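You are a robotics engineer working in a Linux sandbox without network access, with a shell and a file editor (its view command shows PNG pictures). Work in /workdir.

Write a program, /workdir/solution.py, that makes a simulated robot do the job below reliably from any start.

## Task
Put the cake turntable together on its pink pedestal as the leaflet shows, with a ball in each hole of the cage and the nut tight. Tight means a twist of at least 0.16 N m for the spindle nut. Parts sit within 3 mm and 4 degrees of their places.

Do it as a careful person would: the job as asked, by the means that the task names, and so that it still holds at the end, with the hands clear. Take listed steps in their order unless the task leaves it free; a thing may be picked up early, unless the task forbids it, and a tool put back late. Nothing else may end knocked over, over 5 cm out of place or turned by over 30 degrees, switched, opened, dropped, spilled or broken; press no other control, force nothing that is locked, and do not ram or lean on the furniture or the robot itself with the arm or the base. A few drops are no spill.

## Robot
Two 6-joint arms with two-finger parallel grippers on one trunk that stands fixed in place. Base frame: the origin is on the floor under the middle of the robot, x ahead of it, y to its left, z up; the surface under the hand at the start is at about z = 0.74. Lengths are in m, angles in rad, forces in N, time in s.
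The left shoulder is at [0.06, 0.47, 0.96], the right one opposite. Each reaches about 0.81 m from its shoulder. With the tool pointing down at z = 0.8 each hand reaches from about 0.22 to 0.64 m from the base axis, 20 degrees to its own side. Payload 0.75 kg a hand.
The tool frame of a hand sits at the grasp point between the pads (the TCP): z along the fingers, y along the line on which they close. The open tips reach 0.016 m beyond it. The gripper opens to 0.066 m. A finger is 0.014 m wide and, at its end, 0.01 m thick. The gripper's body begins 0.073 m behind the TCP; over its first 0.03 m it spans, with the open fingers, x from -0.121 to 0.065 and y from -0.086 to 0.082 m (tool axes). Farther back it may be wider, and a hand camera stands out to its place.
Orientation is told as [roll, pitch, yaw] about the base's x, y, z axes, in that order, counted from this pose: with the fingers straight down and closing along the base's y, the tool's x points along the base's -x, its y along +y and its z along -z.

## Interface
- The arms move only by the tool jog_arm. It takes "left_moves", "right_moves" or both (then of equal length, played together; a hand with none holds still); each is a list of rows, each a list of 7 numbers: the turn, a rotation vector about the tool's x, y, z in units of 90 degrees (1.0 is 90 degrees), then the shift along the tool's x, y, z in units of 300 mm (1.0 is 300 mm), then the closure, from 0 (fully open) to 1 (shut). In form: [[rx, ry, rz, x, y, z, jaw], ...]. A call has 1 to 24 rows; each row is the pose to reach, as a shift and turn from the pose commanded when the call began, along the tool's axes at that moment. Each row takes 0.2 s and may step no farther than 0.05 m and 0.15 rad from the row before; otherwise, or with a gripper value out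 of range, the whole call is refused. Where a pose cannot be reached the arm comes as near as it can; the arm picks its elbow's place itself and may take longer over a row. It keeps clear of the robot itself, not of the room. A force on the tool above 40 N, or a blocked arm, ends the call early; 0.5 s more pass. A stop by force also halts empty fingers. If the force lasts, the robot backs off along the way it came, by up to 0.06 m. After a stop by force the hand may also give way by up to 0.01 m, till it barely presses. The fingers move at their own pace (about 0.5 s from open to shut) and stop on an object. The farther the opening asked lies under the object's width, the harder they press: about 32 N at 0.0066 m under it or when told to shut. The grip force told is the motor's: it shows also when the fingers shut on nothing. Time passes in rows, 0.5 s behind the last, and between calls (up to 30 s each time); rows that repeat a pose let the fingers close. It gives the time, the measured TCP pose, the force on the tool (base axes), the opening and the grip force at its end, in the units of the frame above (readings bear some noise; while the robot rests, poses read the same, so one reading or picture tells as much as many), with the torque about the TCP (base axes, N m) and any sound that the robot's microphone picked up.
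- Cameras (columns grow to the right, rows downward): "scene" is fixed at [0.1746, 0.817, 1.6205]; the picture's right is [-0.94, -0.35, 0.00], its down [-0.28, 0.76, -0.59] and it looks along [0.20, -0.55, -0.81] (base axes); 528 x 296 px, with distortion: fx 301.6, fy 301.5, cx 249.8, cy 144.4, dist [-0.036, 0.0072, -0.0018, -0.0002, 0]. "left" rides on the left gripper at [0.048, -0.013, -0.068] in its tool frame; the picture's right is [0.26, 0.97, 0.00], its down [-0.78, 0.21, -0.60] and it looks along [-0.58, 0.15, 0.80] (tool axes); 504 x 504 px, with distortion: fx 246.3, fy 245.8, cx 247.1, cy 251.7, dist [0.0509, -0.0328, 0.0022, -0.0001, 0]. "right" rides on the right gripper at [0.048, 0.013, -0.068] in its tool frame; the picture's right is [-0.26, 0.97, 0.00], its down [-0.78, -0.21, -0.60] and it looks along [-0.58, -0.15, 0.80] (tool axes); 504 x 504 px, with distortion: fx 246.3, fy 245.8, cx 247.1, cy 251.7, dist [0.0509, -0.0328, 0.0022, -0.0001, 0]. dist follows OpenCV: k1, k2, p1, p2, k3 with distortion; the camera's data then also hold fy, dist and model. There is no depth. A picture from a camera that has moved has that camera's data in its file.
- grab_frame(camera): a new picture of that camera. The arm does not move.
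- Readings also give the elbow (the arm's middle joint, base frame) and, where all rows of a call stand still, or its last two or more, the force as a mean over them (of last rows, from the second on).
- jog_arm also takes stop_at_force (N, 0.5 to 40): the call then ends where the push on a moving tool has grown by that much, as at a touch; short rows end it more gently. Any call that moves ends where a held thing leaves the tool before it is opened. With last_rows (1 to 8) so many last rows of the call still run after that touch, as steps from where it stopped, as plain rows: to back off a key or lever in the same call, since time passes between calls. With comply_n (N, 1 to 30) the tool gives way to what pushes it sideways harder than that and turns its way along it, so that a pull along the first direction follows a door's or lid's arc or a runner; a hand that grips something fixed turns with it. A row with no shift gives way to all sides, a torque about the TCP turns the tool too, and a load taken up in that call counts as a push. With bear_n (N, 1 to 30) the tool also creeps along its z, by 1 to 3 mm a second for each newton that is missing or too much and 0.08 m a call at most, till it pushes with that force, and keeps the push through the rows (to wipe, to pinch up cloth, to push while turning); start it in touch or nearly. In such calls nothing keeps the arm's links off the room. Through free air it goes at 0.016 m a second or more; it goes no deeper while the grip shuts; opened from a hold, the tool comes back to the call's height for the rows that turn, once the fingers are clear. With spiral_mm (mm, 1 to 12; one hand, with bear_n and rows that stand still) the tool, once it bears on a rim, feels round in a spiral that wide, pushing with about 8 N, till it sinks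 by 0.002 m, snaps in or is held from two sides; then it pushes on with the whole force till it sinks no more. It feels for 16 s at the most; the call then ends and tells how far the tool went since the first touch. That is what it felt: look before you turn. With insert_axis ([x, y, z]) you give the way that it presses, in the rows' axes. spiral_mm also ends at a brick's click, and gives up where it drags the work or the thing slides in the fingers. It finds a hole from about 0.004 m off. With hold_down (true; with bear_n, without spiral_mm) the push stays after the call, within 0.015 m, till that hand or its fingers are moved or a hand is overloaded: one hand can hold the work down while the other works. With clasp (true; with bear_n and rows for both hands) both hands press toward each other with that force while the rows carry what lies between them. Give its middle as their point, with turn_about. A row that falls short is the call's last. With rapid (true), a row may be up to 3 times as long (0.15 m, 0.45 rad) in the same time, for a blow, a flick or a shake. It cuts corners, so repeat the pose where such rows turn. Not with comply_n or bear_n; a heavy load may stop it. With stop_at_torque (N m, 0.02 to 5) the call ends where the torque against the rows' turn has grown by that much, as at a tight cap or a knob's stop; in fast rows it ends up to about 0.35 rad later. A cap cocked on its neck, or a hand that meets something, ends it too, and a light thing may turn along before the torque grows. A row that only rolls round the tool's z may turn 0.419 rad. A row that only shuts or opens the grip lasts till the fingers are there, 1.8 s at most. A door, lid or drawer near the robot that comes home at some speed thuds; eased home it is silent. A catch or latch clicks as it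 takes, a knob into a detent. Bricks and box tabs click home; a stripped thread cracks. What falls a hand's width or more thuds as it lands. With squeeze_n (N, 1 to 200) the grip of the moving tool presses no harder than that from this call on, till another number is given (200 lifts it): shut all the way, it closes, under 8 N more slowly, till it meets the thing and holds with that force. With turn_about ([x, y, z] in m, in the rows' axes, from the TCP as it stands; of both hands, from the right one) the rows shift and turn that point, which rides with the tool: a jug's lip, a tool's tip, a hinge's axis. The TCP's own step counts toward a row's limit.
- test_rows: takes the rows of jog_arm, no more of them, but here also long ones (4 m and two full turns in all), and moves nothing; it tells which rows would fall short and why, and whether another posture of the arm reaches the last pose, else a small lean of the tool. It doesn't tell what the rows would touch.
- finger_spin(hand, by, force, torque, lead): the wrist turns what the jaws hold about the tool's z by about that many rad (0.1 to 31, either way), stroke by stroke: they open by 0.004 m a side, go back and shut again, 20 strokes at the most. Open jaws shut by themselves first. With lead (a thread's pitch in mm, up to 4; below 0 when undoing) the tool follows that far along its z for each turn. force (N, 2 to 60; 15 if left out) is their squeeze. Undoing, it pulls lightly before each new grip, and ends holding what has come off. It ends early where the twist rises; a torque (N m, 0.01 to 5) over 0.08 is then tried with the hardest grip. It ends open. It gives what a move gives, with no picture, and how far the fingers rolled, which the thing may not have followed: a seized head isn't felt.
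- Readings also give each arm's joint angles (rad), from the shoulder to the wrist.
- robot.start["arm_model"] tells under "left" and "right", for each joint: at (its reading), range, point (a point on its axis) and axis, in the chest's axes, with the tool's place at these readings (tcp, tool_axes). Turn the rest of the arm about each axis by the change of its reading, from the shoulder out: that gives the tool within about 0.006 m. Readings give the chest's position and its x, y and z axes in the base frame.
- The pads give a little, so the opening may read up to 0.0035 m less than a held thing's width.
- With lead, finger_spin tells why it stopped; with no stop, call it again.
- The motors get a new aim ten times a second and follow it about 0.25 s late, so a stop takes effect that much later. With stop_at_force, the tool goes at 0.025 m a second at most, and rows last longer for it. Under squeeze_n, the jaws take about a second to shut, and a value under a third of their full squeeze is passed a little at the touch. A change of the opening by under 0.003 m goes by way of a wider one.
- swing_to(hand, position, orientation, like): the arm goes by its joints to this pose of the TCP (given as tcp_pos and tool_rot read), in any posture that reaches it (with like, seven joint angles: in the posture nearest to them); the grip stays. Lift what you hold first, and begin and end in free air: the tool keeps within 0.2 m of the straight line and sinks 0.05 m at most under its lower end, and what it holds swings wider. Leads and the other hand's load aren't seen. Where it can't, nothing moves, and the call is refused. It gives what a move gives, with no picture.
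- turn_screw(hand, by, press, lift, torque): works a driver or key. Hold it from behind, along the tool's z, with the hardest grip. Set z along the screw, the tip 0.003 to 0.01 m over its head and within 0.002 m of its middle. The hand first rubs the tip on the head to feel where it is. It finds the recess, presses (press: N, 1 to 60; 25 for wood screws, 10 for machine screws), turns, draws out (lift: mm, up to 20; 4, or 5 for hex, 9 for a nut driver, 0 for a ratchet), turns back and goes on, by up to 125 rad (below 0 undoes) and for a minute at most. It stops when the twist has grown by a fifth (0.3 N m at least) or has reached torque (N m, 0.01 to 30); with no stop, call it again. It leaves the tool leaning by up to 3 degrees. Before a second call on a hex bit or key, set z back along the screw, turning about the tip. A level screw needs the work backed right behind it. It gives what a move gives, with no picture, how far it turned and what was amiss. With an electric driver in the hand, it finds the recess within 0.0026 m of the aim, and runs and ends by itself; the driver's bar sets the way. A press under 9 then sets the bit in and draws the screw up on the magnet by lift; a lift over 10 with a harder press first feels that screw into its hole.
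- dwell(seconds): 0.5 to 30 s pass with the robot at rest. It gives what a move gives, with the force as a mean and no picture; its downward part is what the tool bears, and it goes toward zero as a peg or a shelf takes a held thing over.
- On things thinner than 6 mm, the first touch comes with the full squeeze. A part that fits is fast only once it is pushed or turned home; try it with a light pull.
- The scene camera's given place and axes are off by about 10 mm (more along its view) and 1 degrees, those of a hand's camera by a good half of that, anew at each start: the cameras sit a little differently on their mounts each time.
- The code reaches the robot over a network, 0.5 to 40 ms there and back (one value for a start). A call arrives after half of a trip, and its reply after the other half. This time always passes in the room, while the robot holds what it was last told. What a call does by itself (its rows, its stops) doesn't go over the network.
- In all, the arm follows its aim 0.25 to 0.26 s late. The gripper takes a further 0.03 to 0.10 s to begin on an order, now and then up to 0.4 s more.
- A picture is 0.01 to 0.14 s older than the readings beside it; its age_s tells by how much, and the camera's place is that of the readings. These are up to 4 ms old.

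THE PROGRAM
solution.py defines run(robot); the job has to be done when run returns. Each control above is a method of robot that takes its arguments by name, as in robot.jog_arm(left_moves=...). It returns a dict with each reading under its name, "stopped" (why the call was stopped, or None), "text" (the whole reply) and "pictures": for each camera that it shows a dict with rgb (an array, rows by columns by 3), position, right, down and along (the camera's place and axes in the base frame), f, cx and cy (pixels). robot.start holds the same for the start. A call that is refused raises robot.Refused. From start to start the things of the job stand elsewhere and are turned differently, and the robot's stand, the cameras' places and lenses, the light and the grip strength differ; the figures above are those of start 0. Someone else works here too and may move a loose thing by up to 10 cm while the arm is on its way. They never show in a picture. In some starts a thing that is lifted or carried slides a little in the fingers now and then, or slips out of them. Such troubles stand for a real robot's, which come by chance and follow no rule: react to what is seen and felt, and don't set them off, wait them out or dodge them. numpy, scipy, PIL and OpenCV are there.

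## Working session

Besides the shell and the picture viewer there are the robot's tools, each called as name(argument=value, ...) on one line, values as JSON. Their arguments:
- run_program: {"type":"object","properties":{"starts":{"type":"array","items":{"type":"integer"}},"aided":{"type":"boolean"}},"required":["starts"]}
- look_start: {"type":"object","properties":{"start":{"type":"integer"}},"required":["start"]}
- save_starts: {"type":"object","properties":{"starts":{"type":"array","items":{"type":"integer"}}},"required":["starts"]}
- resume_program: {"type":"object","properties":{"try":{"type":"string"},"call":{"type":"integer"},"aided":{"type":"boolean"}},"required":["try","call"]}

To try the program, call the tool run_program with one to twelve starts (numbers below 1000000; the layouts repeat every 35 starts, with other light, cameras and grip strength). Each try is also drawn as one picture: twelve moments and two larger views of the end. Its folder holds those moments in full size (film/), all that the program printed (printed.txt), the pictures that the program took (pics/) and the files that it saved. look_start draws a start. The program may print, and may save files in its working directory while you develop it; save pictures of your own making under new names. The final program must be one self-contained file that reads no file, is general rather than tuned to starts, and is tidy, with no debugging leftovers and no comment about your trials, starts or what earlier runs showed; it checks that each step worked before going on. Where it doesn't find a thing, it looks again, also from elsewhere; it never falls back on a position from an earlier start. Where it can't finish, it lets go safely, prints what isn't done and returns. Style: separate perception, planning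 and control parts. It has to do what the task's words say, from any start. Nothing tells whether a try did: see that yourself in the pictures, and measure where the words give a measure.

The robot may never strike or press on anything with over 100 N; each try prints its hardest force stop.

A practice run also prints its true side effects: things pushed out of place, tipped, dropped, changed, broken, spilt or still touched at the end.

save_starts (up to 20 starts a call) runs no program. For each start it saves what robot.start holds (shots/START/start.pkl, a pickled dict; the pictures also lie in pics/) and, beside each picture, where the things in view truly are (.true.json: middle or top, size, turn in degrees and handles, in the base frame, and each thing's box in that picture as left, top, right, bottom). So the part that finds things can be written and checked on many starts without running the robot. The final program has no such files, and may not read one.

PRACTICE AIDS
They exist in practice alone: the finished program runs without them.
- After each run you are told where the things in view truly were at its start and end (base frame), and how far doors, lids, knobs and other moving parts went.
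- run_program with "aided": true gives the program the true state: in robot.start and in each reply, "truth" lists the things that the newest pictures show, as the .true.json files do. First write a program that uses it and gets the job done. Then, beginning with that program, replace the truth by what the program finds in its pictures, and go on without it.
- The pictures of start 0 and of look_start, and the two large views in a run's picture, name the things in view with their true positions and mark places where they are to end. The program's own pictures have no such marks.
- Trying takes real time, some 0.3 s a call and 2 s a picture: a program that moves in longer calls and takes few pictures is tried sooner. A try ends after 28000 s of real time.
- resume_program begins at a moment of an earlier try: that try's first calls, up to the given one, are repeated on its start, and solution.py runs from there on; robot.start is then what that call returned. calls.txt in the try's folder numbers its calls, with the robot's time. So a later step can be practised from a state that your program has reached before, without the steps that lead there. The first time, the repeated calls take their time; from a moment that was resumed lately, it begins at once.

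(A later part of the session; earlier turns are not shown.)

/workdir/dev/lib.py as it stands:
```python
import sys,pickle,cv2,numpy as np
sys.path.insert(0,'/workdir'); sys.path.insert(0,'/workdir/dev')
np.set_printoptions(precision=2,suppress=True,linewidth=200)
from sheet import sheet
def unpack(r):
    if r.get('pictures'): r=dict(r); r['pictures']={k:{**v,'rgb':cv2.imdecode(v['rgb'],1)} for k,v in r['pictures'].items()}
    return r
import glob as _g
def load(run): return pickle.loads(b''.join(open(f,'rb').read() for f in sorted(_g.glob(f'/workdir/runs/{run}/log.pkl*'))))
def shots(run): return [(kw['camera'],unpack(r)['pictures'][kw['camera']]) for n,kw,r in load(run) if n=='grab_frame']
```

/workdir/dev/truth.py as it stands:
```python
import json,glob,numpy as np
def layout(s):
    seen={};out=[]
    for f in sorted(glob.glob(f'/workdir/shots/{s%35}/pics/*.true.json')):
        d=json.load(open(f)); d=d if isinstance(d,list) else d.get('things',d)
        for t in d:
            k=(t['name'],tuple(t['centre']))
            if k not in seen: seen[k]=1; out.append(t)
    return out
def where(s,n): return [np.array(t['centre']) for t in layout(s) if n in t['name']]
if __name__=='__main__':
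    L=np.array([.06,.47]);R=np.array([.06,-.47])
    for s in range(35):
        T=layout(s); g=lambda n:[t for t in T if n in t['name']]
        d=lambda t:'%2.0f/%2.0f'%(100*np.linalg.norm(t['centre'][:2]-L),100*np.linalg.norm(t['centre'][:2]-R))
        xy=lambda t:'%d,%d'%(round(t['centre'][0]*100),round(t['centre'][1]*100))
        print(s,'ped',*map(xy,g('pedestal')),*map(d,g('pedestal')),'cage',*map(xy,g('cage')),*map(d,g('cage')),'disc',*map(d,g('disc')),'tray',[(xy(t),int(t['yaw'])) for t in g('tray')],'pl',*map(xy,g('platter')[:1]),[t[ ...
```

```bash
cd /workdir && cat src/c_planning.py; cat dev/mk.sh; cat dev/vf.py; cat dev/off3.py
```

```text
# ======================================================================================================
# Planning
# ======================================================================================================

@dataclass
class Grip:
    """How a part is taken from above: which point of its axis goes to which point between the fingers."""
    height: float
    between: tuple
    ground: float  # the face under the fingertips
    width: float
    opening: float


GRIPS = {
    PEDESTAL: Grip(0.068, (0.003, 0, FINGER_TIP), RACE, 0.010, 0.036),
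    BUSH: Grip(0.022, (0.003, 0, FINGER_TIP), 0.0, 0.018, 0.040),
    CAGE: Grip(0.0095, (0.003, 0, FINGER_TIP), CAGE_PLATE, 0.0295, 0.048),
    BALL: Grip(0.0095, (0.0005, 0, 0.0085), 0.0, 0.019, 0.034),
    DISC: Grip(0.008, (0.003, 0, FINGER_TIP), 0.0053, 0.040, 0.058),
    NUT: Grip(0.003, (0, 0, FINGER_TIP), 0.0, 0.028, 0.044),
}
LEANS = (0.0, 0.08, 0.16, 0.24, 0.32, 0.4, 0.48, 0.56, 0.64, 0.72, 0.8)
SLIDES = (0.0, -0.0035, 0.0035)  # a ball beside a tray's rim is taken off the middle of the pads
PACES = {BALL: 0.012, PLATTER: 0.02}  # these are carried more slowly than the rest
OPEN = 0.066
STROKE = 2.7  # the wrist's roll to either side
TIGHT, FIRM = 0.33, 0.2  # N m; the nut must stand the first twist once, or the second one over four steps
SIDEWAYS = np.array([[0.0, 0, 1], [1, 0, 0], [0, 1, 0]])  # a level tool that points along x and closes up and down


@functools.lru_cache(64)
def finger_points(width):
    return np.array([[x, side * (width / 2 + y), FINGER_TIP - back]
                     for side in (1, -1) for back in (0, 0.01, 0.022, 0.036, 0.052, 0.07)
                     for x in np.linspace(min(-0.008, FINGER_BACK - 0.35 * back), FINGER_FRONT + 0.21 * back, 3)
                     for y in (0.095 * back, max(0.01, 0.003 + 0.42 * back))])


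def body_points():
    rail = itertools.product((-0.035, 0, 0.035), np.linspace(-0.086, 0.086, 9), (-0.073, -0.103))
    cameras = itertools.product((-0.121, -0.09, -0.06, 0.05, 0.065), (-0.035, -0.012, 0.012, 0.035), (-0.066, -0.1, -0.13))
    wrist = [radius * way + back * UP for way in compass(8) for radius, back in ((0.045, -0.14), (0.045, -0.2), (0.022, -0.24))]
    return np.array([*rail, *cameras, *wrist])


BODY = body_points()


def surface_points(shape):
    return np.array([radius * way + height * UP for radius, bottom, top in shape.bodies
                     for height in (bottom, top) for way in compass(8 + int(radius * 300))])


def clearance(points, things):
    """The least distance from the points to any of the things."""
    middle = points.mean(0)
    reach = norm(points - middle, axis=1).max() + 0.28
    return min([thing.distance(points).min() for thing in things if norm(thing.spot - middle) < reach], default=1.0)


def from_stand(points):
    return (np.c_[points[:, 0], abs(points[:, 1:])] - STAND).max(1).min()


def headroom(points, things):
    """How far the points are from the things, the table and the robot's stand."""
    return min(clearance(points, things), points[:, 2].min() - TABLE, from_stand(points))


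def grasp_pose(shape, spot, rotation):
    """The tool's pose for taking a part that stands at the spot."""
    grip = GRIPS[shape]
    tool = pose(spot + grip.height * UP - rotation @ grip.between, rotation)
    lowest = apply(tool, finger_points(grip.opening))[:, 2].min()
    return shifted(tool, max(0, spot[2] + grip.ground + 0.0015 - lowest) * UP)


def stance_cost(chain, tool, grip, things, limit=np.inf):
    """How poor a pose is for fine work with a straight way up from it; infinite if unusable or over the limit."""
    if not chain.reaches(tool):
        return np.inf
    joints = chain.joints_for(tool)
    strain = 2 * max(0, 0.55 - joints[4]) + 4 * max(0, 0.9 - joints[2]) + 0.03 * joints[5] ** 2 + 0.1 * joints[3] ** 2
    if strain > limit or not chain.reaches(shifted(tool, 0.016 * UP)):
        return np.inf
    housing = headroom(apply(tool, BODY), things)
    fingers = clearance(apply(tool, np.r_[finger_points(grip.opening), finger_points(grip.width)]), things)
    if fingers < -0.004 or housing < 0.002:
        return np.inf
    crowding = max(0, 1 - fingers / 0.008) ** 2 + max(0, 1 - housing / 0.025) ** 2
    crowding += 3 * norm(tool[:2, 2]) * (fingers < 0)  # only upright fingers can grip while they rest on a rim
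    return crowding + strain + (not chain.reaches(shifted(tool, 0.05 * UP)))


def lean_cost(lean):
    return 2.5 * lean ** 2 + 0.3 * lean


def best_grasp(chain, shape, spot, things, leans=LEANS, slides=(0.0,)):
    """The cost and pose of the best way to close the fingers round a part at the spot."""
    best = (np.inf, None)
    for lean, slide, turn in itertools.product(leans, slides, np.arange(-10, 11) * np.pi / 12):
        cost = lean_cost(lean) + 30 * abs(slide)
        if cost < best[0]:
            rotation = attitude(chain.heading_to(spot) + turn, lean)
            tool = grasp_pose(shape, spot + slide * rotation[:, 0] * [1, 1, 0], rotation)
            cost += stance_cost(chain, tool, GRIPS[shape], things, best[0] - cost)
            best = (cost, tool) if cost < best[0] else best
    return best


def best_placing(chain, held, spot, grip, things):
    """The cost and tool pose for standing a round part upright on a spot; held is its pose in the hand."""
    tools = [pose(spot, rot_z(turn)) @ inv(held) for turn in np.arange(36) * np.pi / 18]
    return min(((stance_cost(chain, tool, grip, things), tool) for tool in tools), key=lambda option: option[0])


def best_righting(chain, thing, spot, things):
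    """The cost and grasp for a bush on its side: leaned along it, so that the opposite lean stands it up."""
    options, grip = [(np.inf, None)], GRIPS[BUSH]
    for place in (thing.place, BUSH.turned_over(thing.place)):
        heading = np.arctan2(-place[1, 2], -place[0, 2])
        for lean, roll in itertools.product(np.arange(0.35, 0.86, 0.07), (0, np.pi)):
            rotation = attitude(heading, lean, roll)
            tool = pose(apply(place, 0.028 * UP) - rotation @ [0, 0, 0.004], rotation)
            lowest = apply(tool, finger_points(grip.opening))[:, 2].min()
            tool = shifted(tool, (place[2, 3] - BUSH.radius + 0.001 - lowest) * UP)
            cost = stance_cost(chain, tool, grip, things)
            if np.isfinite(cost):
                blind = 2 * (roll > 0 and spot[2] > TABLE + TRAY_RIM)  # the camera would end beneath the hand
                cost += best_placing(chain, inv(tool) @ place, spot, grip, things)[0] + blind - lean
                options.append((cost, tool))
    return min(options, key=lambda option: option[0])


def best_transfer(chain, thing, spot, things, leans=LEANS):
    """The cost and the grasp with which one arm can take a part and stand it on the spot."""
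    others = [other for other in things if other is not thing]
    if thing.lying:
        return best_righting(chain, thing, spot, others)
    if thing.shape is BALL or (thing.shape is NUT and spot[2] > TABLE + RACE):  # these need not arrive quite upright
        slides = SLIDES if thing.shape is BALL else (0.0,)
        cost, tool = best_grasp(chain, thing.shape, thing.spot, others, leans, slides)
        return cost + best_grasp(chain, thing.shape, spot, others)[0], tool
    best = (np.inf, None)
    for lean in leans:
        if lean_cost(lean) > best[0]:
            break
        cost, tool = best_grasp(chain, thing.shape, thing.spot, others, [lean])
        if tool is not None:
            cost += best_placing(chain, inv(tool) @ pose(thing.spot), spot, GRIPS[thing.shape], others)[0]
            best = min(best, (cost, tool), key=lambda option: option[0])
    return best


def free_spots(shape, things):
    """Level spots among the things, and how much room a part would have on each; it may overhang a tray's rim."""
    spots = np.stack(np.meshgrid(np.arange(0.25, 0.6, 0.01), np.arange(-0.25, 0.8, 0.01), TABLE), -1).reshape(-1, 3)
    ground = [apply(thing.place, [*(TRAY_HALF * corner), 0]) for thing in things if thing.shape is TRAY
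              for corner in itertools.product((1, -1), repeat=2)] + [thing.spot for thing in things]
    hull, foot = cv2.convexHull(np.float32(ground)[:, :2].copy()), shape.bodies[0][0]
    rooms = [[cv2.pointPolygonTest(hull, (float(x), float(y)), True) - foot for x, y, _ in spots]]
    rooms += [thing.distance(spots + 0.008 * UP, True) - (foot if thing.shape is TRAY else shape.radius)
              for thing in things]
    spots[:, 2] = [floor_at(spot, things) for spot in spots]
    return spots, np.min(rooms, 0)


def relay_spots(thing, giver, taker, things):
    """Spots where one arm can set a part down for the other, best first."""
    spots, room = free_spots(thing.shape, [other for other in things if other is not thing])
    strain = [np.maximum(norm((spots - chain.shoulder)[:, :2], axis=1) - 0.55, 0) for chain in (giver, taker)]
    costs = strain[0] + 2 * strain[1] + 2 * np.maximum(0.03 - room, 0) + 0.02 * norm(spots - thing.spot, axis=1)
    costs += (0.1 if thing.shape is BALL else 0.02) * (spots[:, 2] == TABLE)
    return [spots[index] for index in np.argsort(costs) if room[index] > 0.005][:40:8]


def nearer_spot(chain, spot, things):
    """Where the pedestal should stand if the arm cannot stand upright over it with a bent elbow; else None."""
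    def distance(other):
        return norm((other - chain.shoulder)[:2])

    options = [other for way in (0.02, 0.035) for other in spot + way * compass(24)
               if min(thing.distance(other + 0.004 * UP, True) for thing in things) > PEDESTAL.radius + 0.006]
    best = min(options, key=distance, default=spot)
    return best if distance(spot) > max(0.575, distance(best) + 0.01) else None


def nut_attitude(chain, spot, roll):
    """A tool that points down over the spot, as straight as the reach allows, its last joint near the given angle."""
    options = [attitude(chain.heading_to(spot), lean, chain.sign * roll) for lean in np.arange(0, 0.09, 0.01)]
    return next((option for option in options if chain.reaches(grasp_pose(NUT, spot + 0.022 * UP, option))), options[-1])


def rim_grasp(spot, bearing, dip, depth):
    """The open hand round the platter's rim, the lower finger just under the skirt and in by the depth."""
    rotation = rot_z(bearing) @ rot_y(dip) @ SIDEWAYS
    skirt = spot + rot_z(bearing) @ [RIM[0], 0, SKIRT]
    return pose(skirt - rotation @ [0.003, 0.003 - OPEN / 2, FINGER_TIP - depth], rotation)


def hanging(depth):
    """The pinched platter's pose in the hand: it droops about its skirt till it rests on the lower fingertip."""
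    rotation = SIDEWAYS.T @ rot_y(np.arctan2(0.0085, depth))
    return pose([0.003, 0.001, FINGER_TIP - depth - 0.002] - rotation @ RIM, rotation)


def platter_hold(held, peg, engaged, bearing, things):
    """The tool's pose with the socket this far over a peg's top, as level as the gripper's body allows."""
    for tilt in np.arange(0, 0.45, 0.015):
        rotation = rot_z(bearing) @ rot_y(tilt)
        tool = pose(peg - engaged * (rotation[:, 2] if engaged > 0 else UP), rotation) @ inv(held)
        if headroom(apply(tool, BODY), things) > 0.006:
            return tool
    return None


def platter_lift(held, spot, bearing, things):
    """Poses that draw the platter off its post, or up from the tray, with the post's top on the socket's axis."""
    post = SOCKET_DEPTH if spot[2] > TABLE + 0.015 else 0.0
    first = max(0, TABLE + 0.026 - spot[2])
    return [platter_hold(held, spot + post * UP, post - first - rise, bearing, things) for rise in (0, 0.012, 0.024, 0.045)]


def platter_release(held, hub, bearing):
    """The poses in which the hand lets the seated platter go, and in which it is out from under the skirt."""
    pinch, level = apply(held, RIM), rot_z(bearing) @ rot_y(-0.03) @ SIDEWAYS
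    tool = pose(hub + (PLATTER_SEAT - HUB_TOP) * UP + rot_z(bearing) @ RIM - level @ pinch, level)
    return [tool, shifted(tool, rot_z(bearing) @ [pinch[2] - FINGER_TIP - 0.016, 0, 0])]


def sideways_cost(chain, tools, things):
    """How poor a run of sideways poses is; infinite if one of them cannot be used."""
    if any(tool is None or not chain.reaches(tool) for tool in tools):
        return np.inf
    bodies, joints = [apply(tool, BODY) for tool in tools], np.array([chain.joints_for(tool) for tool in tools])
    guard = min(from_stand(apply(chain.forward(angles), BODY)) for angles in joints)  # the robot goes by its readings
    if min(guard, *(headroom(body, things) for body in bodies)) < 0.004:
        return np.inf
    strain = np.maximum(0.5 - np.minimum(joints - chain.LOW, chain.HIGH - joints), 0).max(0).sum()
    raised = [thing for thing in things if thing.shape is not TRAY]
    return strain + max(0, 1 - min(guard, *(clearance(body, raised) for body in bodies)) / 0.04) ** 2


def best_platter_placing(chain, held, hub, side, things):
    """The cost and bearing for lowering the platter on the hub, the hand coming from the given side."""
    options = []
    for bearing in chain.heading_to(hub) + side * np.arange(0.3, 2.0, 0.1):
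        tools = [platter_hold(held, hub, engaged, bearing, things) for engaged in (-0.04, HUB_TOP - PLATTER_SEAT)]
        if tools[1] is not None:
            tilt = np.arccos(min(1, (tools[1] @ held)[2, 2]))
            options.append((sideways_cost(chain, tools + platter_release(held, hub, bearing), things) + 3 * tilt, bearing))
    return min(options, default=(np.inf, 0.0))


def rim_way(spot, bearing, dip, depth, things):
    """The hand's way to the platter's rim, and with the platter on into free air."""
    tool = rim_grasp(spot, bearing, dip, depth)
    return [tool @ pose([0, 0, -depth - 0.02]), tool, *platter_lift(hanging(depth), spot, bearing, things)]


def best_rim_way(chain, spot, side, dip, depth, things):
    """The cost and bearing of the best way to the rim of a platter on the spot, from the given side."""
    options = [(np.inf, 0.0)]
    for bearing in chain.heading_to(spot) + side * np.arange(0.5, 1.9, 0.15):
        tool = rim_grasp(spot, bearing, dip, depth)
        ends = [tool, tool @ pose([0, 0, -depth - 0.02])]
        fingers = min(clearance(apply(end, finger_points(OPEN)), things) for end in ends)
        if fingers > 0.002 and np.isfinite(sideways_cost(chain, ends, things)):
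            outlying = max(0, apply(tool, -0.2 * UP)[1] - spot[1] - 0.15)
            way = rim_way(spot, bearing, dip, depth, things)
            options.append((sideways_cost(chain, way, things) + 3 * outlying, bearing))
    return min(options)


def best_rim_grasp(chain, spot, hub, gap, things):
    """The side, bearing, dip and depth of the best pinch on the platter, given the gap under its skirt.

    The deeper the pinch, the less the platter droops."""
    options = []
    for side in (1, -1):
        later, _ = best_platter_placing(chain, hanging(0.025), hub, side, things)
        for dip in np.arange(0.25, 0.62, 0.05):
            depth = min(0.042, (gap - 0.002 - 0.013 * np.cos(dip)) / np.sin(dip))
            cost, bearing = best_rim_way(chain, spot, side, dip, depth, things)
            options.append((later + cost + dip - 30 * depth, side, bearing, dip, depth))
    cost, *grasp = min(options)
    if not np.isfinite(cost):
        raise Trouble("there is no room to take the platter by its rim")
    return grasp


def parking(chain, origin, side, dip, depth, things):
    """A free spot for the pinched platter, well away from its origin, and the hand's way there."""
    spots, room = free_spots(PLATTER, things)
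    costs = 30 * np.maximum(0.02 - room, 0) + 10 * abs(norm(spots - origin, axis=1) - 0.23)
    options = [(*best_rim_way(chain, spots[index], side, dip, depth, things), index)
               for index in [index for index in np.argsort(costs) if room[index] > 0.006][:150:5]]
    cost, bearing, index = min(options, key=lambda option: option[0] + costs[option[2]], default=(np.inf, 0, 0))
    if not np.isfinite(cost):
        raise Trouble("there is no room to set the platter aside")
    return spots[index], rim_way(spots[index], bearing, dip, depth, things)


def within_reach(chain, tool):
    """The pose itself, or the nearest one toward the shoulder that the arm reaches."""
    inward = unit((chain.shoulder - tool[:3, 3]) * [1, 1, 0])
    options = (shifted(tool, way * inward) for way in np.arange(0, 0.2, 0.005))
    return next((option for option in options if chain.reaches(option)), tool)


def route(chain, start, end, points, things):
    """Poses that lead up, across and down to the end, as low as keeps the points clear of everything."""
    best = (-np.inf, [end])
    for direct, inward, rise in itertools.product((False, True), (0.0, 0.08, -0.06), (0.0, 0.025, 0.05, 0.08, 0.12)):
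        level = max(start[2, 3], end[2, 3]) + rise
        corners = [within_reach(chain, shifted(tool, [-inward, 0, level - tool[2, 3]])) for tool in (start, end)]
        corners[0] = start if direct else corners[0]
        if not all(corner is start or chain.reaches(corner) for corner in corners):
            continue
        first, last = map(chain.joints_for, corners)
        count = 3 + int(norm(end[:3, 3] - start[:3, 3]) / 0.015 + abs(last - first).max() / 0.12)
        swept = [apply(chain.true_pose(chain.between(first, last, share)), points) for share in np.linspace(0, 1, count)]
        room = min(headroom(cloud, things) for cloud in swept)
        way = [corner for corner, tool in zip(corners, (start, end)) if norm(corner - tool) > 0.003] + [end]
        if room > 0.016:
            return way
        best = max(best, (room, way), key=lambda option: option[0])
    if best[0] < 0:
        raise Trouble("there is no clear way for the hand")
    return best[1]


def viewpoint(chain, target, turn=0.0, lean=0.0, distance=0.17):
    """A pose in which the tool points at the target from a distance, leaned more if the reach asks it."""
    for more in np.arange(0, 0.7, 0.07):
        rotation = rot_z(chain.heading_to(target)) @ rot_y(-more) @ attitude(turn, lean)
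        tool = pose(target - distance * rotation[:, 2], rotation)
        if chain.reaches(tool):
            return tool
    return None
#!/bin/bash
# dev/mk.sh [LAST] [RUN CK] [extra file]
cd /workdir; R=None; [ -n "$2" ] && [ "$2" != "-" ] && R="('$2',$3)"
(cat src/*.py dev/rec.py; echo "RESUME=$R; LAST=${1:-99}"; cat dev/harness.py; [ -n "$4" ] && cat $4) > solution.py
cd /tmp && python3 -c "import sys; sys.path.insert(0,'/workdir'); import solution"; date +%T
# vf.py RUN:CALL[:W[:gamma]] ... -> view/a.png : pictures with the fits that followed
from off2 import *
SH={v.name:v for v in list(globals().values()) if isinstance(v,Shape)}
_C={}
def pics(run):
    if run in _C: return _C[run]
    L=load(run); st=unpack(L[0][2]); out={}; n=-1; last=st; cur=None
    base=0
    try: base=int(open(f'/workdir/runs/{run}/dev.txt').readline().split()[0])
    except Exception: pass
    for name,kw,r in L:
        if name=='note':
            if cur is not None and kw=='fit': cur['fits'].append(r)
            continue
        n+=1
        if name=='grab_frame': cur=out[n+base]=dict(hand=kw['camera'],shot=r,last=last,fits=[])
        elif 'time' in r: last=r
    _C[run]=out; return out
def getpic(run,call):
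    O=pics(run); e=O[call]; h=e['hand']; s=-1 if h=='left' else 1
    shot=unpack(e['shot'])['pictures'][h]
    cam=Camera(shot,Kinematics([.06,-.47*s,.96],s),np.delete(e['last'][h+'_joint angles'],2))
    f=e['fits'][0] if e['fits'] else next((x['fits'][0] for x in O.values() if x['fits'] and x['hand']==h),None)
    if f: cam.mount=cam.by_fingers=f['mount']; cam.gains=f['gains']; cam.chain.errors=f['errors']; cam.told=f['told']
    p=Picture(cam,shot,e['last'][h+'_width']); p.fits=[(SH[f['name']],p.place@f['rel'],f) for f in e['fits'] if f['name'] in SH]; p.truth=e['shot'].get('truth'); return p
if __name__=='__main__':
    ims=[]; size=int(__import__('os').environ.get('SZ',450))
    for a in sys.argv[1:]:
        a=a.split(':'); p=getpic(a[0],int(a[1])); w=float(a[2]) if len(a)>2 else 504; g=float(a[3]) if len(a)>3 else .8
        c=(252,252) if w>=500 or not p.fits else px(p,p.fits[0][1][:3,3]+p.fits[0][0].height/2*UP)
        if len(a)>5: c=(float(a[4]),float(a[5]))
        items=[] if g<0 else [(s,pl,(0,255,0)) for s,pl,_ in p.fits]
        im=zoom(p,items,c,w,size,abs(g)); cv2.putText(im,a[0][-8:]+':'+a[1],(4,14),0,.45,(0,255,255)); ims.append(im)
    n=min(len(ims),int(__import__('os').environ.get('NC',3)))
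    while len(ims)%n: ims.append(0*ims[0])
    cv2.imwrite('/workdir/view/a.png',np.vstack([np.hstack(ims[i:i+n]) for i in range(0,len(ims),n)]))
from t8 import *
import pickle as _pk
exec(''.join(open(f).read() for f in sorted(glob.glob('/workdir/src/[de]_*.py'))))
def ck(run,k=1):
    class U(_pk.Unpickler):
        def persistent_load(s,i): return None if i=='robot' else SH[i[1:]] if i[0]=='S' else globals()[i[1:]]
    return U(open(f'/workdir/runs/{run}/ck{k}.pkl','rb')).load()
def frame(job,s,things=None):
    pl={t.shape.name:t.spot for t in things or job.room.things if t.shape in (PEDESTAL,CAGE,DISC)}
    A=np.array([where(s,n)[0][:2] for n in pl]); B=np.array([v[:2] for v in pl.values()]); a,b=A-A.mean(0),B-B.mean(0)
    th=np.arctan2((a[:,0]*b[:,1]-a[:,1]*b[:,0]).sum(),(a*b).sum()); R=rot_z(th); return pose(np.r_[B.mean(0),0]-R@np.r_[A.mean(0),0],R)
SURV=[(f'014_start{s}',s) for s in (7,27,15,9,13,28)]+[(f'012_start{s}',s) for s in (0,2,5,31)]
```

```bash
cd /workdir && grep -n "STEP 14" -A140 runs/035_start220/dev.txt | cut -c1-230 | head -150
```

```text
713:625 STEP 14 the platter
714-627   l move [496.8, 468.5, 978.9] lean 0.00 miss [-0.9, 0.8, -0.8] w 44.2 
715-628   fit platter [496.2, 469.5, 768.2] moved [-0.7, 1.0, -1.8] tilt [8.6, -3.1] 0.828 53
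716-631   l move [388.7, 547.6, 863.4] lean 1.22 miss [-0.5, 1.0, -3.0] w 65.9 
717-632   l move [388.7, 547.6, 843.4] lean 1.22 miss [-0.0, 1.6, -2.6] w 65.9 
718-633   l move [388.7, 547.6, 833.4] lean 1.22 miss [-0.9, 0.6, -0.8] w 65.9 
719-634   fit platter's side [496.1, 469.5, 767.8] moved [-0.0, -0.0, -0.3] tilt [-5.1, 1.3] 0.868 249
720-635   l move [400.5, 538.5, 827.1] lean 1.22 miss [-0.7, -0.5, 0.0] w 65.9 
721-636   l move [434.9, 512.3, 811.3] lean 1.22 miss [-0.6, 0.2, -0.8] w 65.9 
722-637   l jaw 0 w 17.8 32.5 
723-639   l move [432.2, 514.4, 856.2] lean 1.68 miss [-0.6, -1.2, -1.7] w 13.6 
724-640   held platter [4.1, -51.2, 67.2] [0.0, 982.6, 185.8] at [491.5, 471.3, 810.3] [63.5, -42.4]
725-641   l move [433.4, 512.1, 912.2] lean 1.76 miss [-0.7, -0.9, -0.6] w 13.6 
726-642   l move [412.1, 195.5, 912.2] lean 1.76 miss [0.4, 0.4, -6.0] w 13.6 
727-643   held platter [4.8, -51.2, 67.0] [2.5, 982.8, 184.8] at [433.7, 123.9, 866.0] [17.2, -17.0]
728-643   fit turntable [433.4, 120.8, 740.4] moved [0.7, -1.9, 0.3] tilt [-2.7, -5.5] 0.828 24
729-644   l move [411.8, 192.7, 902.6] lean 1.76 miss [-0.4, 0.3, -4.4] w 13.6 
730-645   l move [411.8, 192.7, 896.6] lean 1.76 miss [-0.9, 0.2, -2.3] w 13.6 
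731-646   held platter [4.8, -51.2, 67.0] [4.5, 982.8, 184.7] at [432.8, 120.1, 856.8] [0.5, 3.9]
732-646   fit turntable [434.4, 119.6, 740.3] moved [1.2, -0.7, -0.2] tilt [3.8, -4.9] 0.821 23
733-647   l move [413.4, 191.6, 888.5] lean 1.76 miss [0.4, 0.5, -0.6] w 13.6 
734-648   l move [413.4, 191.6, 880.5] lean 1.76 miss [-0.5, -0.1, -0.4] w 13.6 
735-649   l move [413.4, 191.6, 876.5] lean 1.76 miss [0.1, -0.2, 0.3] w 13.6 
736-650   held platter [4.9, -51.2, 67.0] [2.9, 982.9, 184.4] at [434.9, 118.7, 838.0] [-1.4, -2.1]
737-651   l move [413.3, 191.5, 868.5] lean 1.76 miss [-0.1, -0.0, 1.9] w 13.6 
738-652   l move [413.3, 191.5, 862.5] lean 1.76 miss [1.2, 1.5, 5.0] w 13.6 
739-653   l move [413.3, 191.5, 856.8] lean 1.76 miss [3.6, 4.0, 5.6] w 13.5 
740-654   held platter [-0.9, -42.7, 71.4] [-2.4, 994.7, 103.0] at [433.7, 118.5, 834.5] [-35.3, 95.1]
741-654 !! Trouble: the platter does not go over the hub.
742-655   l move [413.3, 191.5, 896.8] lean 1.76 miss [-0.9, 0.2, -7.2] w 13.7 
743-656   l move [405.0, 188.5, 909.7] lean 1.67 miss [-0.4, 1.1, -7.4] w 13.7 
744-657   held platter [-0.1, -54.3, 64.9] [-12.3, 976.9, 213.5] at [432.1, 126.6, 851.6] [54.1, -129.6]
745-657   fit turntable [433.7, 117.8, 740.3] moved [-1.0, -1.3, -0.0] tilt [-3.2, -5.2] 0.833 25
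746-658   l move [403.5, 186.1, 903.8] lean 1.79 miss [-0.0, 0.9, -6.4] w 13.6 
747-659   l move [403.5, 186.1, 897.8] lean 1.79 miss [-1.1, -0.3, -2.3] w 13.6 
748-660   held platter [-1.1, -51.1, 67.0] [-8.6, 982.8, 184.5] at [432.3, 115.8, 858.8] [-5.0, 21.9]
749-660   fit turntable [433.8, 116.3, 740.2] moved [0.4, -1.1, -0.1] tilt [-2.3, -11.0] 0.793 23
750-661   l move [404.3, 184.6, 888.3] lean 1.76 miss [-0.8, -1.0, -1.4] w 13.6 
751-662   l move [404.3, 184.6, 880.3] lean 1.76 miss [1.0, 1.1, 3.7] w 13.6 
752-663   l move [404.3, 184.6, 876.3] lean 1.76 miss [1.6, 2.5, 4.2] w 13.6 
753-664   l move [404.3, 184.6, 892.3] lean 1.76 miss [0.5, 0.6, -6.9] w 13.6 
754-665   l move [404.3, 184.6, 882.3] lean 1.76 miss [1.3, 0.8, 2.3] w 13.6 
755-666   l move [404.3, 184.6, 876.3] lean 1.76 miss [2.4, 4.0, -1.7] w 13.5 
756-667   l move [404.3, 184.6, 892.3] lean 1.76 miss [-0.7, -1.4, -6.4] w 13.6 
757-668   l move [404.3, 184.6, 882.3] lean 1.76 miss [-0.0, -0.6, 1.9] w 13.6 
758-669   l move [404.3, 184.6, 876.3] lean 1.76 miss [1.0, 2.6, -0.3] w 13.5 
759-670   l move [404.3, 184.6, 892.3] lean 1.76 miss [-1.3, -2.1, -5.8] w 13.6 
760-671   l move [404.3, 184.6, 882.3] lean 1.76 miss [-0.4, -0.8, 0.9] w 13.6 
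761-672   l move [404.3, 184.6, 876.3] lean 1.76 miss [1.8, 2.6, -1.1] w 13.5 
762-673   l move [404.3, 184.6, 892.3] lean 1.76 miss [-1.5, -3.3, -5.6] w 13.6 
763-674   l move [404.3, 184.6, 882.3] lean 1.76 miss [-0.4, -1.5, 1.1] w 13.6 
764-675   l move [404.3, 184.6, 876.3] lean 1.76 miss [0.8, 1.9, -1.4] w 13.5 
765-676   held platter [-1.8, -38.4, 72.4] [-7.8, 998.0, 62.7] at [435.2, 113.5, 850.3] [-45.8, 112.8]
766-677   l move [405.1, 184.2, 864.3] lean 1.63 miss [2.2, 0.9, 11.7] w 13.6 
767-678   l move [405.1, 184.2, 858.3] lean 1.63 miss [2.7, 1.2, 15.9] w 13.7 
768-679 !! Trouble: the left arm stopped short (stopped in row 4 (left hand): the force on the tool passed its limit at 40 N (the readings are from after the stop); the commanded pose is now the measured one).
769-680   l move [407.7, 186.7, 913.4] lean 1.69 miss [2.9, 7.5, -4.3] w 13.6 
770-683   l move [432.2, 514.4, 856.2] lean 1.68 miss [-0.4, -1.1, -5.7] w 13.6 
771-685   l move [434.9, 512.3, 811.3] lean 1.22 miss [1.3, 3.8, 13.4] w 15.3 
772-686   l jaw 0.066 w 66.2 0.0 
773-687   l move [388.6, 547.6, 832.5] lean 1.22 miss [-0.2, -0.8, -0.4] w 66.2 
774-690   l move [496.2, 469.5, 977.2] lean 0.00 miss [1.0, 0.4, -0.8] w 66.2 
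775-691   fit platter [495.8, 469.1, 768.5] moved [-0.4, -0.4, 0.3] tilt [10.8, -0.6] 0.896 60
776-694   l move [388.4, 547.3, 863.8] lean 1.22 miss [-0.3, 1.0, -2.0] w 66.2 
777-695   l move [388.4, 547.3, 843.8] lean 1.22 miss [-0.3, 2.0, -3.4] w 66.2 
778-696   l move [388.4, 547.3, 833.8] lean 1.22 miss [-0.7, -0.9, -0.9] w 66.2 
779-697   fit platter's side [495.4, 468.8, 768.1] moved [-0.4, -0.3, -0.4] tilt [-5.6, 1.7] 0.887 252
780-698   l move [399.8, 537.9, 827.2] lean 1.22 miss [-0.8, 0.4, -0.3] w 66.2 
781-699   l move [434.1, 511.7, 811.5] lean 1.22 miss [0.4, 0.4, 0.4] w 66.2 
782-700   l jaw 0 w 16.2 33.1 
783-702   l move [431.4, 513.8, 856.4] lean 1.68 miss [0.1, -0.6, -0.8] w 13.5 
784-703   held platter [4.3, -50.8, 67.2] [4.0, 985.5, 169.6] at [491.9, 472.4, 811.9] [51.2, -32.3]
785-704   l move [433.1, 510.7, 913.2] lean 1.74 miss [-1.4, -1.7, 0.1] w 13.5 
786-705   l move [413.6, 187.4, 913.2] lean 1.74 miss [-0.5, 0.2, -6.4] w 13.5 
787-706   held platter [4.2, -52.3, 69.1] [4.8, 980.7, 195.7] at [433.5, 113.4, 865.0] [19.5, -39.3]
788-706   fit turntable [433.5, 115.2, 739.2] moved [-0.1, -0.1, -1.0] tilt [-3.0, -7.0] 0.867 26
789-707   l move [412.6, 189.9, 901.2] lean 1.77 miss [0.3, 0.4, -4.9] w 13.5 
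790-708   l move [412.6, 189.9, 895.2] lean 1.77 miss [-0.9, 0.4, -2.2] w 13.5 
791-709   held platter [4.2, -52.3, 69.1] [5.2, 980.6, 195.9] at [432.8, 114.7, 854.4] [3.9, -8.3]
792-709   fit turntable [434.4, 114.6, 739.3] moved [1.2, 0.1, 0.1] tilt [2.2, -1.8] 0.767 23
793-710   l move [413.9, 189.8, 887.3] lean 1.77 miss [-0.2, 0.1, 0.3] w 13.5 
794-711   l move [413.9, 189.8, 879.3] lean 1.77 miss [-0.1, 0.9, 4.5] w 13.5 
795-712   l move [413.9, 189.8, 875.3] lean 1.77 miss [2.6, 3.2, 3.5] w 13.4 
796-713   l move [413.9, 189.8, 891.3] lean 1.77 miss [2.4, 1.3, -5.7] w 13.5 
797-714   l move [413.9, 189.8, 881.3] lean 1.77 miss [3.8, 3.2, 0.4] w 13.5 
798-715   l move [413.9, 189.8, 875.3] lean 1.77 miss [3.7, 5.2, -0.6] w 13.4 
799-716   l move [413.9, 189.8, 891.3] lean 1.77 miss [1.5, 0.9, -5.7] w 13.5 
800-717   l move [413.9, 189.8, 881.3] lean 1.77 miss [1.7, 1.6, 1.5] w 13.5 
801-718   l move [413.9, 189.8, 875.3] lean 1.77 miss [3.4, 4.6, -0.9] w 13.4 
802-719   l move [413.9, 189.8, 891.3] lean 1.77 miss [-1.0, -2.3, -4.9] w 13.5 
803-720   l move [413.9, 189.8, 881.3] lean 1.77 miss [-1.3, -1.1, 1.3] w 13.5 
804-721   l move [413.9, 189.8, 875.3] lean 1.77 miss [1.0, 2.2, -1.1] w 13.4 
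805-722   l move [413.9, 189.8, 891.3] lean 1.77 miss [-9.8, -12.2, -9.3] w 13.4 
806-723   l move [413.9, 189.8, 881.3] lean 1.77 miss [-8.8, -11.9, -1.4] w 13.4 
807-724   l move [413.9, 189.8, 875.3] lean 1.77 miss [-7.0, -8.8, -1.0] w 13.5 
808-725   l move [413.9, 189.8, 891.3] lean 1.77 miss [1.1, 1.6, -7.0] w 13.8 
809-726   l move [413.9, 189.8, 881.3] lean 1.77 miss [1.0, 2.3, -4.4] w 13.8 
810-727   l move [413.9, 189.8, 875.3] lean 1.77 miss [1.8, 2.6, -2.7] w 13.8 
811-728   l move [413.9, 189.8, 891.3] lean 1.77 miss [-0.1, -1.2, -3.1] w 13.7 
812-729   held platter [-0.4, -51.9, 68.3] [-6.1, 981.3, 192.6] at [429.4, 113.0, 849.7] [-5.1, -10.3]
813-730   l move [419.1, 189.9, 867.3] lean 1.76 miss [4.5, 5.5, 4.0] w 13.5 
814-731   l move [419.1, 189.9, 861.3] lean 1.76 miss [5.0, 6.2, 6.1] w 13.5 
815-732   l move [419.1, 189.9, 855.6] lean 1.76 miss [6.5, 7.5, 9.7] w 13.6 
816-733   held platter [-11.3, -32.3, 76.2] [0.1, 1000.0, 4.1] at [432.6, 115.0, 849.8] [-46.2, 209.0]
817-733 !! Trouble: the platter does not go over the hub.
818-734   l move [419.1, 189.9, 895.6] lean 1.76 miss [0.4, 1.8, -7.3] w 14.0 
819-736   l move [431.4, 513.8, 856.4] lean 1.68 miss [-1.2, -0.7, -5.5] w 13.9 
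820-738   l move [434.1, 511.7, 811.5] lean 1.22 miss [1.9, 2.9, 12.7] w 14.8 
821-739   l jaw 0.066 w 65.8 0.1 
822-740   l move [387.8, 547.0, 832.7] lean 1.22 miss [-1.4, -0.2, 0.2] w 65.8 
823-743   l move [495.8, 469.1, 977.5] lean 0.00 miss [1.8, -0.0, -0.2] w 65.8 
824-744   fit platter [493.1, 470.5, 768.2] moved [-2.6, 1.3, -0.3] tilt [15.9, -2.7] 0.882 60
825-747   l move [385.5, 548.3, 863.4] lean 1.22 miss [-0.8, 0.6, -2.2] w 65.8 
826-748   l move [385.5, 548.3, 843.4] lean 1.22 miss [-0.1, 1.0, -1.9] w 65.8 
827-749   l move [385.5, 548.3, 833.4] lean 1.22 miss [-0.3, 0.6, -1.6] w 65.8 
828-750   fit platter's side [492.7, 470.3, 768.1] moved [-0.4, -0.2, -0.1] tilt [-5.3, 1.2] 0.862 249
829-751   l move [396.9, 539.1, 827.3] lean 1.22 miss [-0.4, 0.5, -0.5] w 65.8 
830-752   l move [431.4, 513.0, 811.6] lean 1.22 miss [-0.5, 0.3, -0.4] w 65.8 
831-753   l jaw 0 w 16.4 33.4 
832-755   l move [428.6, 515.0, 856.5] lean 1.68 miss [-0.6, -1.3, -2.2] w 13.8 
833-756   held platter [4.1, -51.2, 68.2] [-1.3, 984.9, 173.4] at [488.7, 472.5, 810.4] [55.8, -39.2]
834-757   l move [429.5, 513.0, 912.1] lean 1.75 miss [-1.4, -1.0, -1.8] w 13.8 
835-758   l move [414.6, 188.0, 912.1] lean 1.75 miss [-0.3, 0.8, -6.4] w 13.8 
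836-759   held platter [4.2, -50.3, 65.4] [12.7, 985.2, 170.7] at [433.9, 118.5, 865.7] [26.7, -6.7]
837-759   fit turntable [433.5, 114.0, 739.1] moved [-1.1, -0.5, -0.1] tilt [-3.9, -7.2] 0.862 25
838-760   l move [413.3, 183.7, 901.7] lean 1.74 miss [-0.6, 0.3, -5.5] w 13.8 
839-761   l move [413.3, 183.7, 895.7] lean 1.74 miss [-0.7, -0.3, -1.3] w 13.8 
840-762   held platter [4.2, -50.4, 65.2] [3.7, 984.2, 177.0] at [432.9, 113.2, 855.3] [-3.7, -11.3]
841-762   fit turntable [434.5, 113.8, 739.0] moved [1.3, 0.5, -0.1] tilt [5.1, 2.5] 0.889 24
842-763   l move [415.3, 184.6, 887.3] lean 1.75 miss [-0.9, 0.2, -0.8] w 13.8 
843-764   l move [415.3, 184.6, 879.3] lean 1.75 miss [1.4, 2.2, 4.4] w 13.8 
844-765   l move [415.3, 184.6, 875.3] lean 1.75 miss [3.6, 4.0, 2.8] w 13.7 
845-766   l move [415.3, 184.6, 891.3] lean 1.75 miss [0.8, 0.3, -5.8] w 13.8 
846-767   l move [415.3, 184.6, 881.3] lean 1.75 miss [2.5, 2.2, 0.5] w 13.8 
847-768   l move [415.3, 184.6, 875.3] lean 1.75 miss [3.7, 4.6, 0.3] w 13.7 
848-769   l move [415.3, 184.6, 891.3] lean 1.75 miss [0.8, -0.2, -4.9] w 13.8 
849-770   l move [415.3, 184.6, 881.3] lean 1.75 miss [1.7, 1.7, 0.6] w 13.8 
850-771   l move [415.3, 184.6, 875.3] lean 1.75 miss [2.3, 3.9, -0.1] w 13.7 
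851-772   l move [415.3, 184.6, 891.3] lean 1.75 miss [-0.5, -1.5, -4.7] w 13.8 
852-773   l move [415.3, 184.6, 881.3] lean 1.75 miss [0.5, -0.1, 2.4] w 13.8 
853-774   l move [415.3, 184.6, 875.3] lean 1.75 miss [0.7, 2.3, -1.5] w 13.7 
```

```bash
cd /workdir/dev && export OMP_NUM_THREADS=1 OPENBLAS_NUM_THREADS=1 && SZ=600 NC=2 python3 vf.py 035_start220:643 035_start220:646 035_start220:650 035_start220:654
```

```text
(no output)
```

View /workdir/view/a.png

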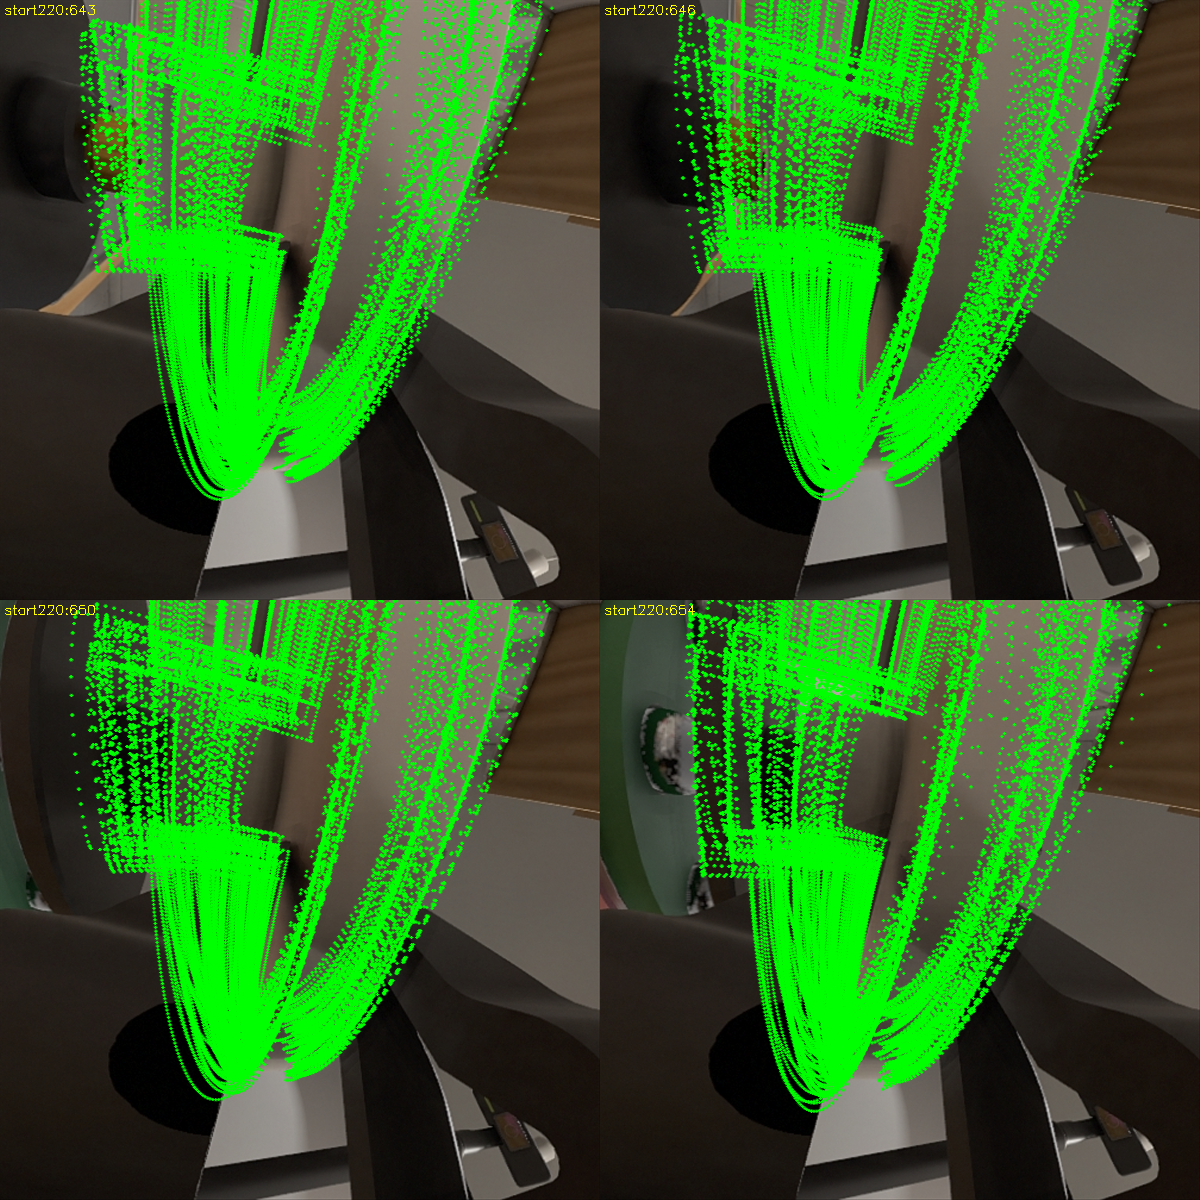

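```bash
cd /workdir/dev && export OMP_NUM_THREADS=1 OPENBLAS_NUM_THREADS=1 && SZ=600 NC=2 python3 vf.py 035_start220:643:504:-0.6 035_start220:646:504:-0.6 035_start220:650:504:-0.6 035_start220:654:504:-0.6; cat rec.py harness.py | head -150; cat off2.py | head -60
```

```text
# ---------------------------------------------------------------- dev harness
import pickle as _pk, time as _tm, traceback as _tb
class Recorder:
    def __init__(s,robot):
        s._r=robot; s.start=robot.start; s.Refused=robot.Refused; s.calls=[('start',{},s._pack(robot.start))]
    def _pack(s,r):
        r=dict(r)
        if r.get('pictures'): r['pictures']={k:{**v,'rgb':cv2.imencode('.png',v['rgb'],[cv2.IMWRITE_PNG_COMPRESSION,1])[1]} for k,v in r['pictures'].items()}
        return r
    def __getattr__(s,n):
        def f(**kw):
            r=getattr(s._r,n)(**kw); s.calls.append((n,kw,s._pack(r))); return r
        return f
    def note(s,tag,**kw): s.calls.append(('note',tag,kw))
    def save(s):
        b=_pk.dumps(s.calls)
        for i in range(0,len(b),30_000_000): open('log.pkl'+(str(i//30_000_000) if i else ''),'wb').write(b[i:i+30_000_000])
import io as _io, sys as _sys
_SH={v.name:v for v in list(globals().values()) if isinstance(v,Shape)}
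class _P(_pk.Pickler):
    def persistent_id(s,o):
        if isinstance(o,Shape) and _SH.get(o.name) is o: return 'S'+o.name
        if isinstance(o,Recorder): return 'robot'
        if isinstance(o,type) and globals().get(o.__name__) is o and o.__module__==Job.__module__: return 'C'+o.__name__
def _dump(job,f):
    job.room.sightings=[]
    for a in job.hands.arms: a.reply={k:v for k,v in a.reply.items() if k!='pictures'}
    _P(open(f,'wb')).dump(job)
def _load(f,robot):
    class U(_pk.Unpickler):
        def persistent_load(s,i): return robot if i=='robot' else _SH[i[1:]] if i[0]=='S' else globals()[i[1:]]
    return U(open(f,'rb')).load()
_LOG=open('dev.txt','w') if 'runs' in __import__('os').getcwd() or 1 else None
_R=[None]
def _say(*a):
    r=_R[0]; n=r.base+sum(c[0]!='note' for c in r.calls)-1 if r else 0
    print(n,*[np.round(x*1e3,1).tolist() if isinstance(x,np.ndarray) else round(x,3) if isinstance(x,float) else x for x in a],file=_LOG,flush=True)
_fit0=fit
def fit(shape,guess,pictures,doubt,*a,**k):
    f=_fit0(shape,guess,pictures,doubt,*a,**k)
    if _R[0] and _R[0].on and len(pictures)==1:
        _say('  fit',shape.name,f.place[:3,3],'moved',f.place[:3,3]-guess[:3,3],'tilt',f.place[:2,2],float(f.share),f.count) if shape.name not in('holes',"platter's side",'socket') or len(k)+len(a)==1 and doubt[0]==.003 else 0
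        p=pictures[0]; _R[0].note('fit',name=shape.name,count=f.count,shape=(shape.bodies,shape.edges,shape.walls) if shape.name=='turntable' else None,rel=inv(p.place)@f.place,guess=inv(p.place)@guess,share=f.share,mount=p.camera.mount,gains=p.camera.gains,errors=p.camera.chain.errors,told=p.camera.told)
    return f
_move0=Arm.move
def _move(s,*t,**k):
    r=_move0(s,*t,**k)
    if _R[0].on: _say(' ',s.hand[0],'move',t[-1][:3,3],'lean %.2f'%np.arccos(min(1,-t[-1][2,2])),'miss',s.tool[:3,3]-t[-1][:3,3],'w %.1f'%(s.width*1e3),r or '')
    return r
Arm.move=_move
_open0=Arm.set_opening
def _open(s,w,*a,**k):
    r=_open0(s,w,*a,**k); _say(' ',s.hand[0],'jaw',w,'w %.1f'%(s.width*1e3),s.reply[s.hand+'_grasp_force'],r or ''); return r
Arm.set_opening=_open
_held0=fit_held
def fit_held(shape,held,picture):
    h=_held0(shape,held,picture); _say('  held',shape.name,*((h[:3,3],h[:3,2],'at',(picture.tool@h)[:3,3],(picture.tool@h)[:2,2]) if h is not None else ['NONE'])); return h
_rough0=roughness
def roughness(p,s):
    r=_rough0(p,s); print(' r %s'%(r if r is None else round(r,2)),end='',file=_LOG); return r
_roll0=Arm.roll
def _roll(s,*a,**k):
    r=_roll0(s,*a,**k); _say('  roll %.3f -> %.3f wind %.2f'%(a[0],s.joints[5],s.wind_up),s.reply[s.hand+'_ft_torque'][2],s.tool[:3,3],'w %.1f'%(s.width*1e3),s.reply['stopped'] or ''); return r
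_nudge0=Arm.nudge
def _nudge(s,by):
    _nudge0(s,by); _say('  nudge',by,s.tool[:3,3])
Arm.nudge=_nudge
Arm.roll=_roll
_print=print
def print(*a,**k):
    if 'file' not in k and a and str(a[0]).startswith('Trouble'): _say('!!',*a); _sys.exc_info()[0] in (Trouble,None) or _say(_tb.format_exc()); a=('[%d]'%(_R[0].base+sum(c[0]!='note' for c in _R[0].calls)-1),a[0][9:70]); k={'end':' '}
    _print(*a,**k)
def run(robot):
    robot=_R[0]=Recorder(robot); robot.base=0; robot.on=False; first=0
    try:
        if RESUME:
            job=_load(f'/workdir/runs/{RESUME[0]}/ck{RESUME[1]}.pkl',robot); first=RESUME[1]+(RESUME[0]<'027'); job.hands.__dict__.setdefault('searches',0); robot.base=job.ncall
        else: job=Job(robot)
        for k,(name,step) in list(enumerate(job.steps()))[first:LAST]:
            job.ncall=robot.base+sum(c[0]!='note' for c in robot.calls)-1; robot.on=k>0
            _dump(job,f'ck{k}.pkl'); _say('STEP',k,name); t0=_tm.process_time(); ok=job.persist(step); _say('cpu',_tm.process_time()-t0)
            if k==0:
                for t in job.room.things: _say(t.shape.name,t.spot)
            if not ok: print('FAILED',k,name); break
        else:
            job.ncall=robot.base+sum(c[0]!='note' for c in robot.calls)-1; _dump(job,f'ck{k+1}.pkl'); _say('STEP',k+1); print('ok',k)
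        if LAST>20: job.persist(job.withdraw)
    except Exception: print(_tb.format_exc()[-600:])
    robot.save()
from lib import *
import time,importlib,glob
from truth import layout,where
exec(''.join(open(f).read() for f in sorted(glob.glob('/workdir/src/[abc]_*.py'))))
def setup(run):
    L=load(run); st=unpack(L[0][2]); cams={}; P=[]
    for h,s in(('left',-1),('right',1)):
        cams[h]=Camera(st['pictures'][h],Kinematics([.06,-.47*s,.96],s),np.delete(st[h+'_joint angles'],2))
    last=st
    for n,kw,r in L[1:]:
        if n=='note': continue
        if n=='grab_frame': h=kw['camera']; p=Picture(cams[h],unpack(r)['pictures'][h],last[h+'_width']); p.hand=h; p.truth=r.get('truth'); P.append(p)
        elif 'time' in r: last=r
    return cams,P
def draw(pic,items,im=None,sc=1):
    if im is None: im=cv2.resize(pic.raw[:,:,::-1],None,fx=sc,fy=sc,interpolation=cv2.INTER_CUBIC).copy()
    for shape,place,col in items:
        rel=inv(pic.place)@place; eye=inv(rel)[:3,3]
        for X,_,sh,_ in shape.outline(eye):
            for u in pic.camera.project(apply(rel,X[sh&(bool(shape.sphere)|~shape.hides(X,eye))])):
                if abs(u).max()<900: cv2.circle(im,tuple(np.int32(((u+.5)*sc-.5)*8)),6,col,-1,cv2.LINE_AA,3)
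    return im
def setup_old(run):
    L=[e for e in pickle.load(open(f'/workdir/runs/{run}/log.pkl','rb')) if e['pic']]; cams={}; P=[]
    for e in L:
        (h,sh),=e['pic'].items(); s=-1 if h=='left' else 1
        if h not in cams: cams[h]=Camera(sh,Kinematics([.06,-.47*s,.96],s),np.delete(e['r'][h+'_joint angles'],2))
        p=Picture(cams[h],sh,e['r'][h+'_width']); p.hand=h; P.append(p)
    return cams,P
def zoom(pic,items,c,w,size=500,gam=1):
    sc=size/w; M=np.array([[sc,0,size/2-c[0]*sc],[0,sc,size/2-c[1]*sc]])
    im=cv2.warpAffine(np.uint8(255*(pic.raw[:,:,::-1]/255.)**gam),M,(size,size),flags=cv2.INTER_CUBIC)
    for shape,place,col in items:
        rel=inv(pic.place)@place; eye=inv(rel)[:3,3]
        for X,_,sh,_ in shape.outline(eye):
            for u in pic.camera.project(apply(rel,X[sh&(bool(shape.sphere)|~shape.hides(X,eye))])):
                if abs(u).max()<900: cv2.circle(im,tuple(np.int32((u*sc+M[:,2])*8)),8,col,-1,cv2.LINE_AA,3)
    return im
def px(pic,X): return pic.camera.project(apply(inv(pic.place),X))
def calibrated(s):
    cal,pl=pickle.load(open('/tmp/cal.pkl','rb'))[s]; cams,P=setup(f'011_start{s}')
    for h,c in cams.items(): c.chain.errors,c.mount,c.gains=cal[h]; c.by_fingers=c.mount
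    A=np.array([where(s,n)[0][:2] for n in pl]); B=np.array([v[:2] for v in pl.values()]); a,b=A-A.mean(0),B-B.mean(0)
    th=np.arctan2((a[:,0]*b[:,1]-a[:,1]*b[:,0]).sum(),(a*b).sum()); R=rot_z(th); G=pose(np.r_[B.mean(0),0]-R@np.r_[A.mean(0),0],R)
    return cams,P,pl,G
```

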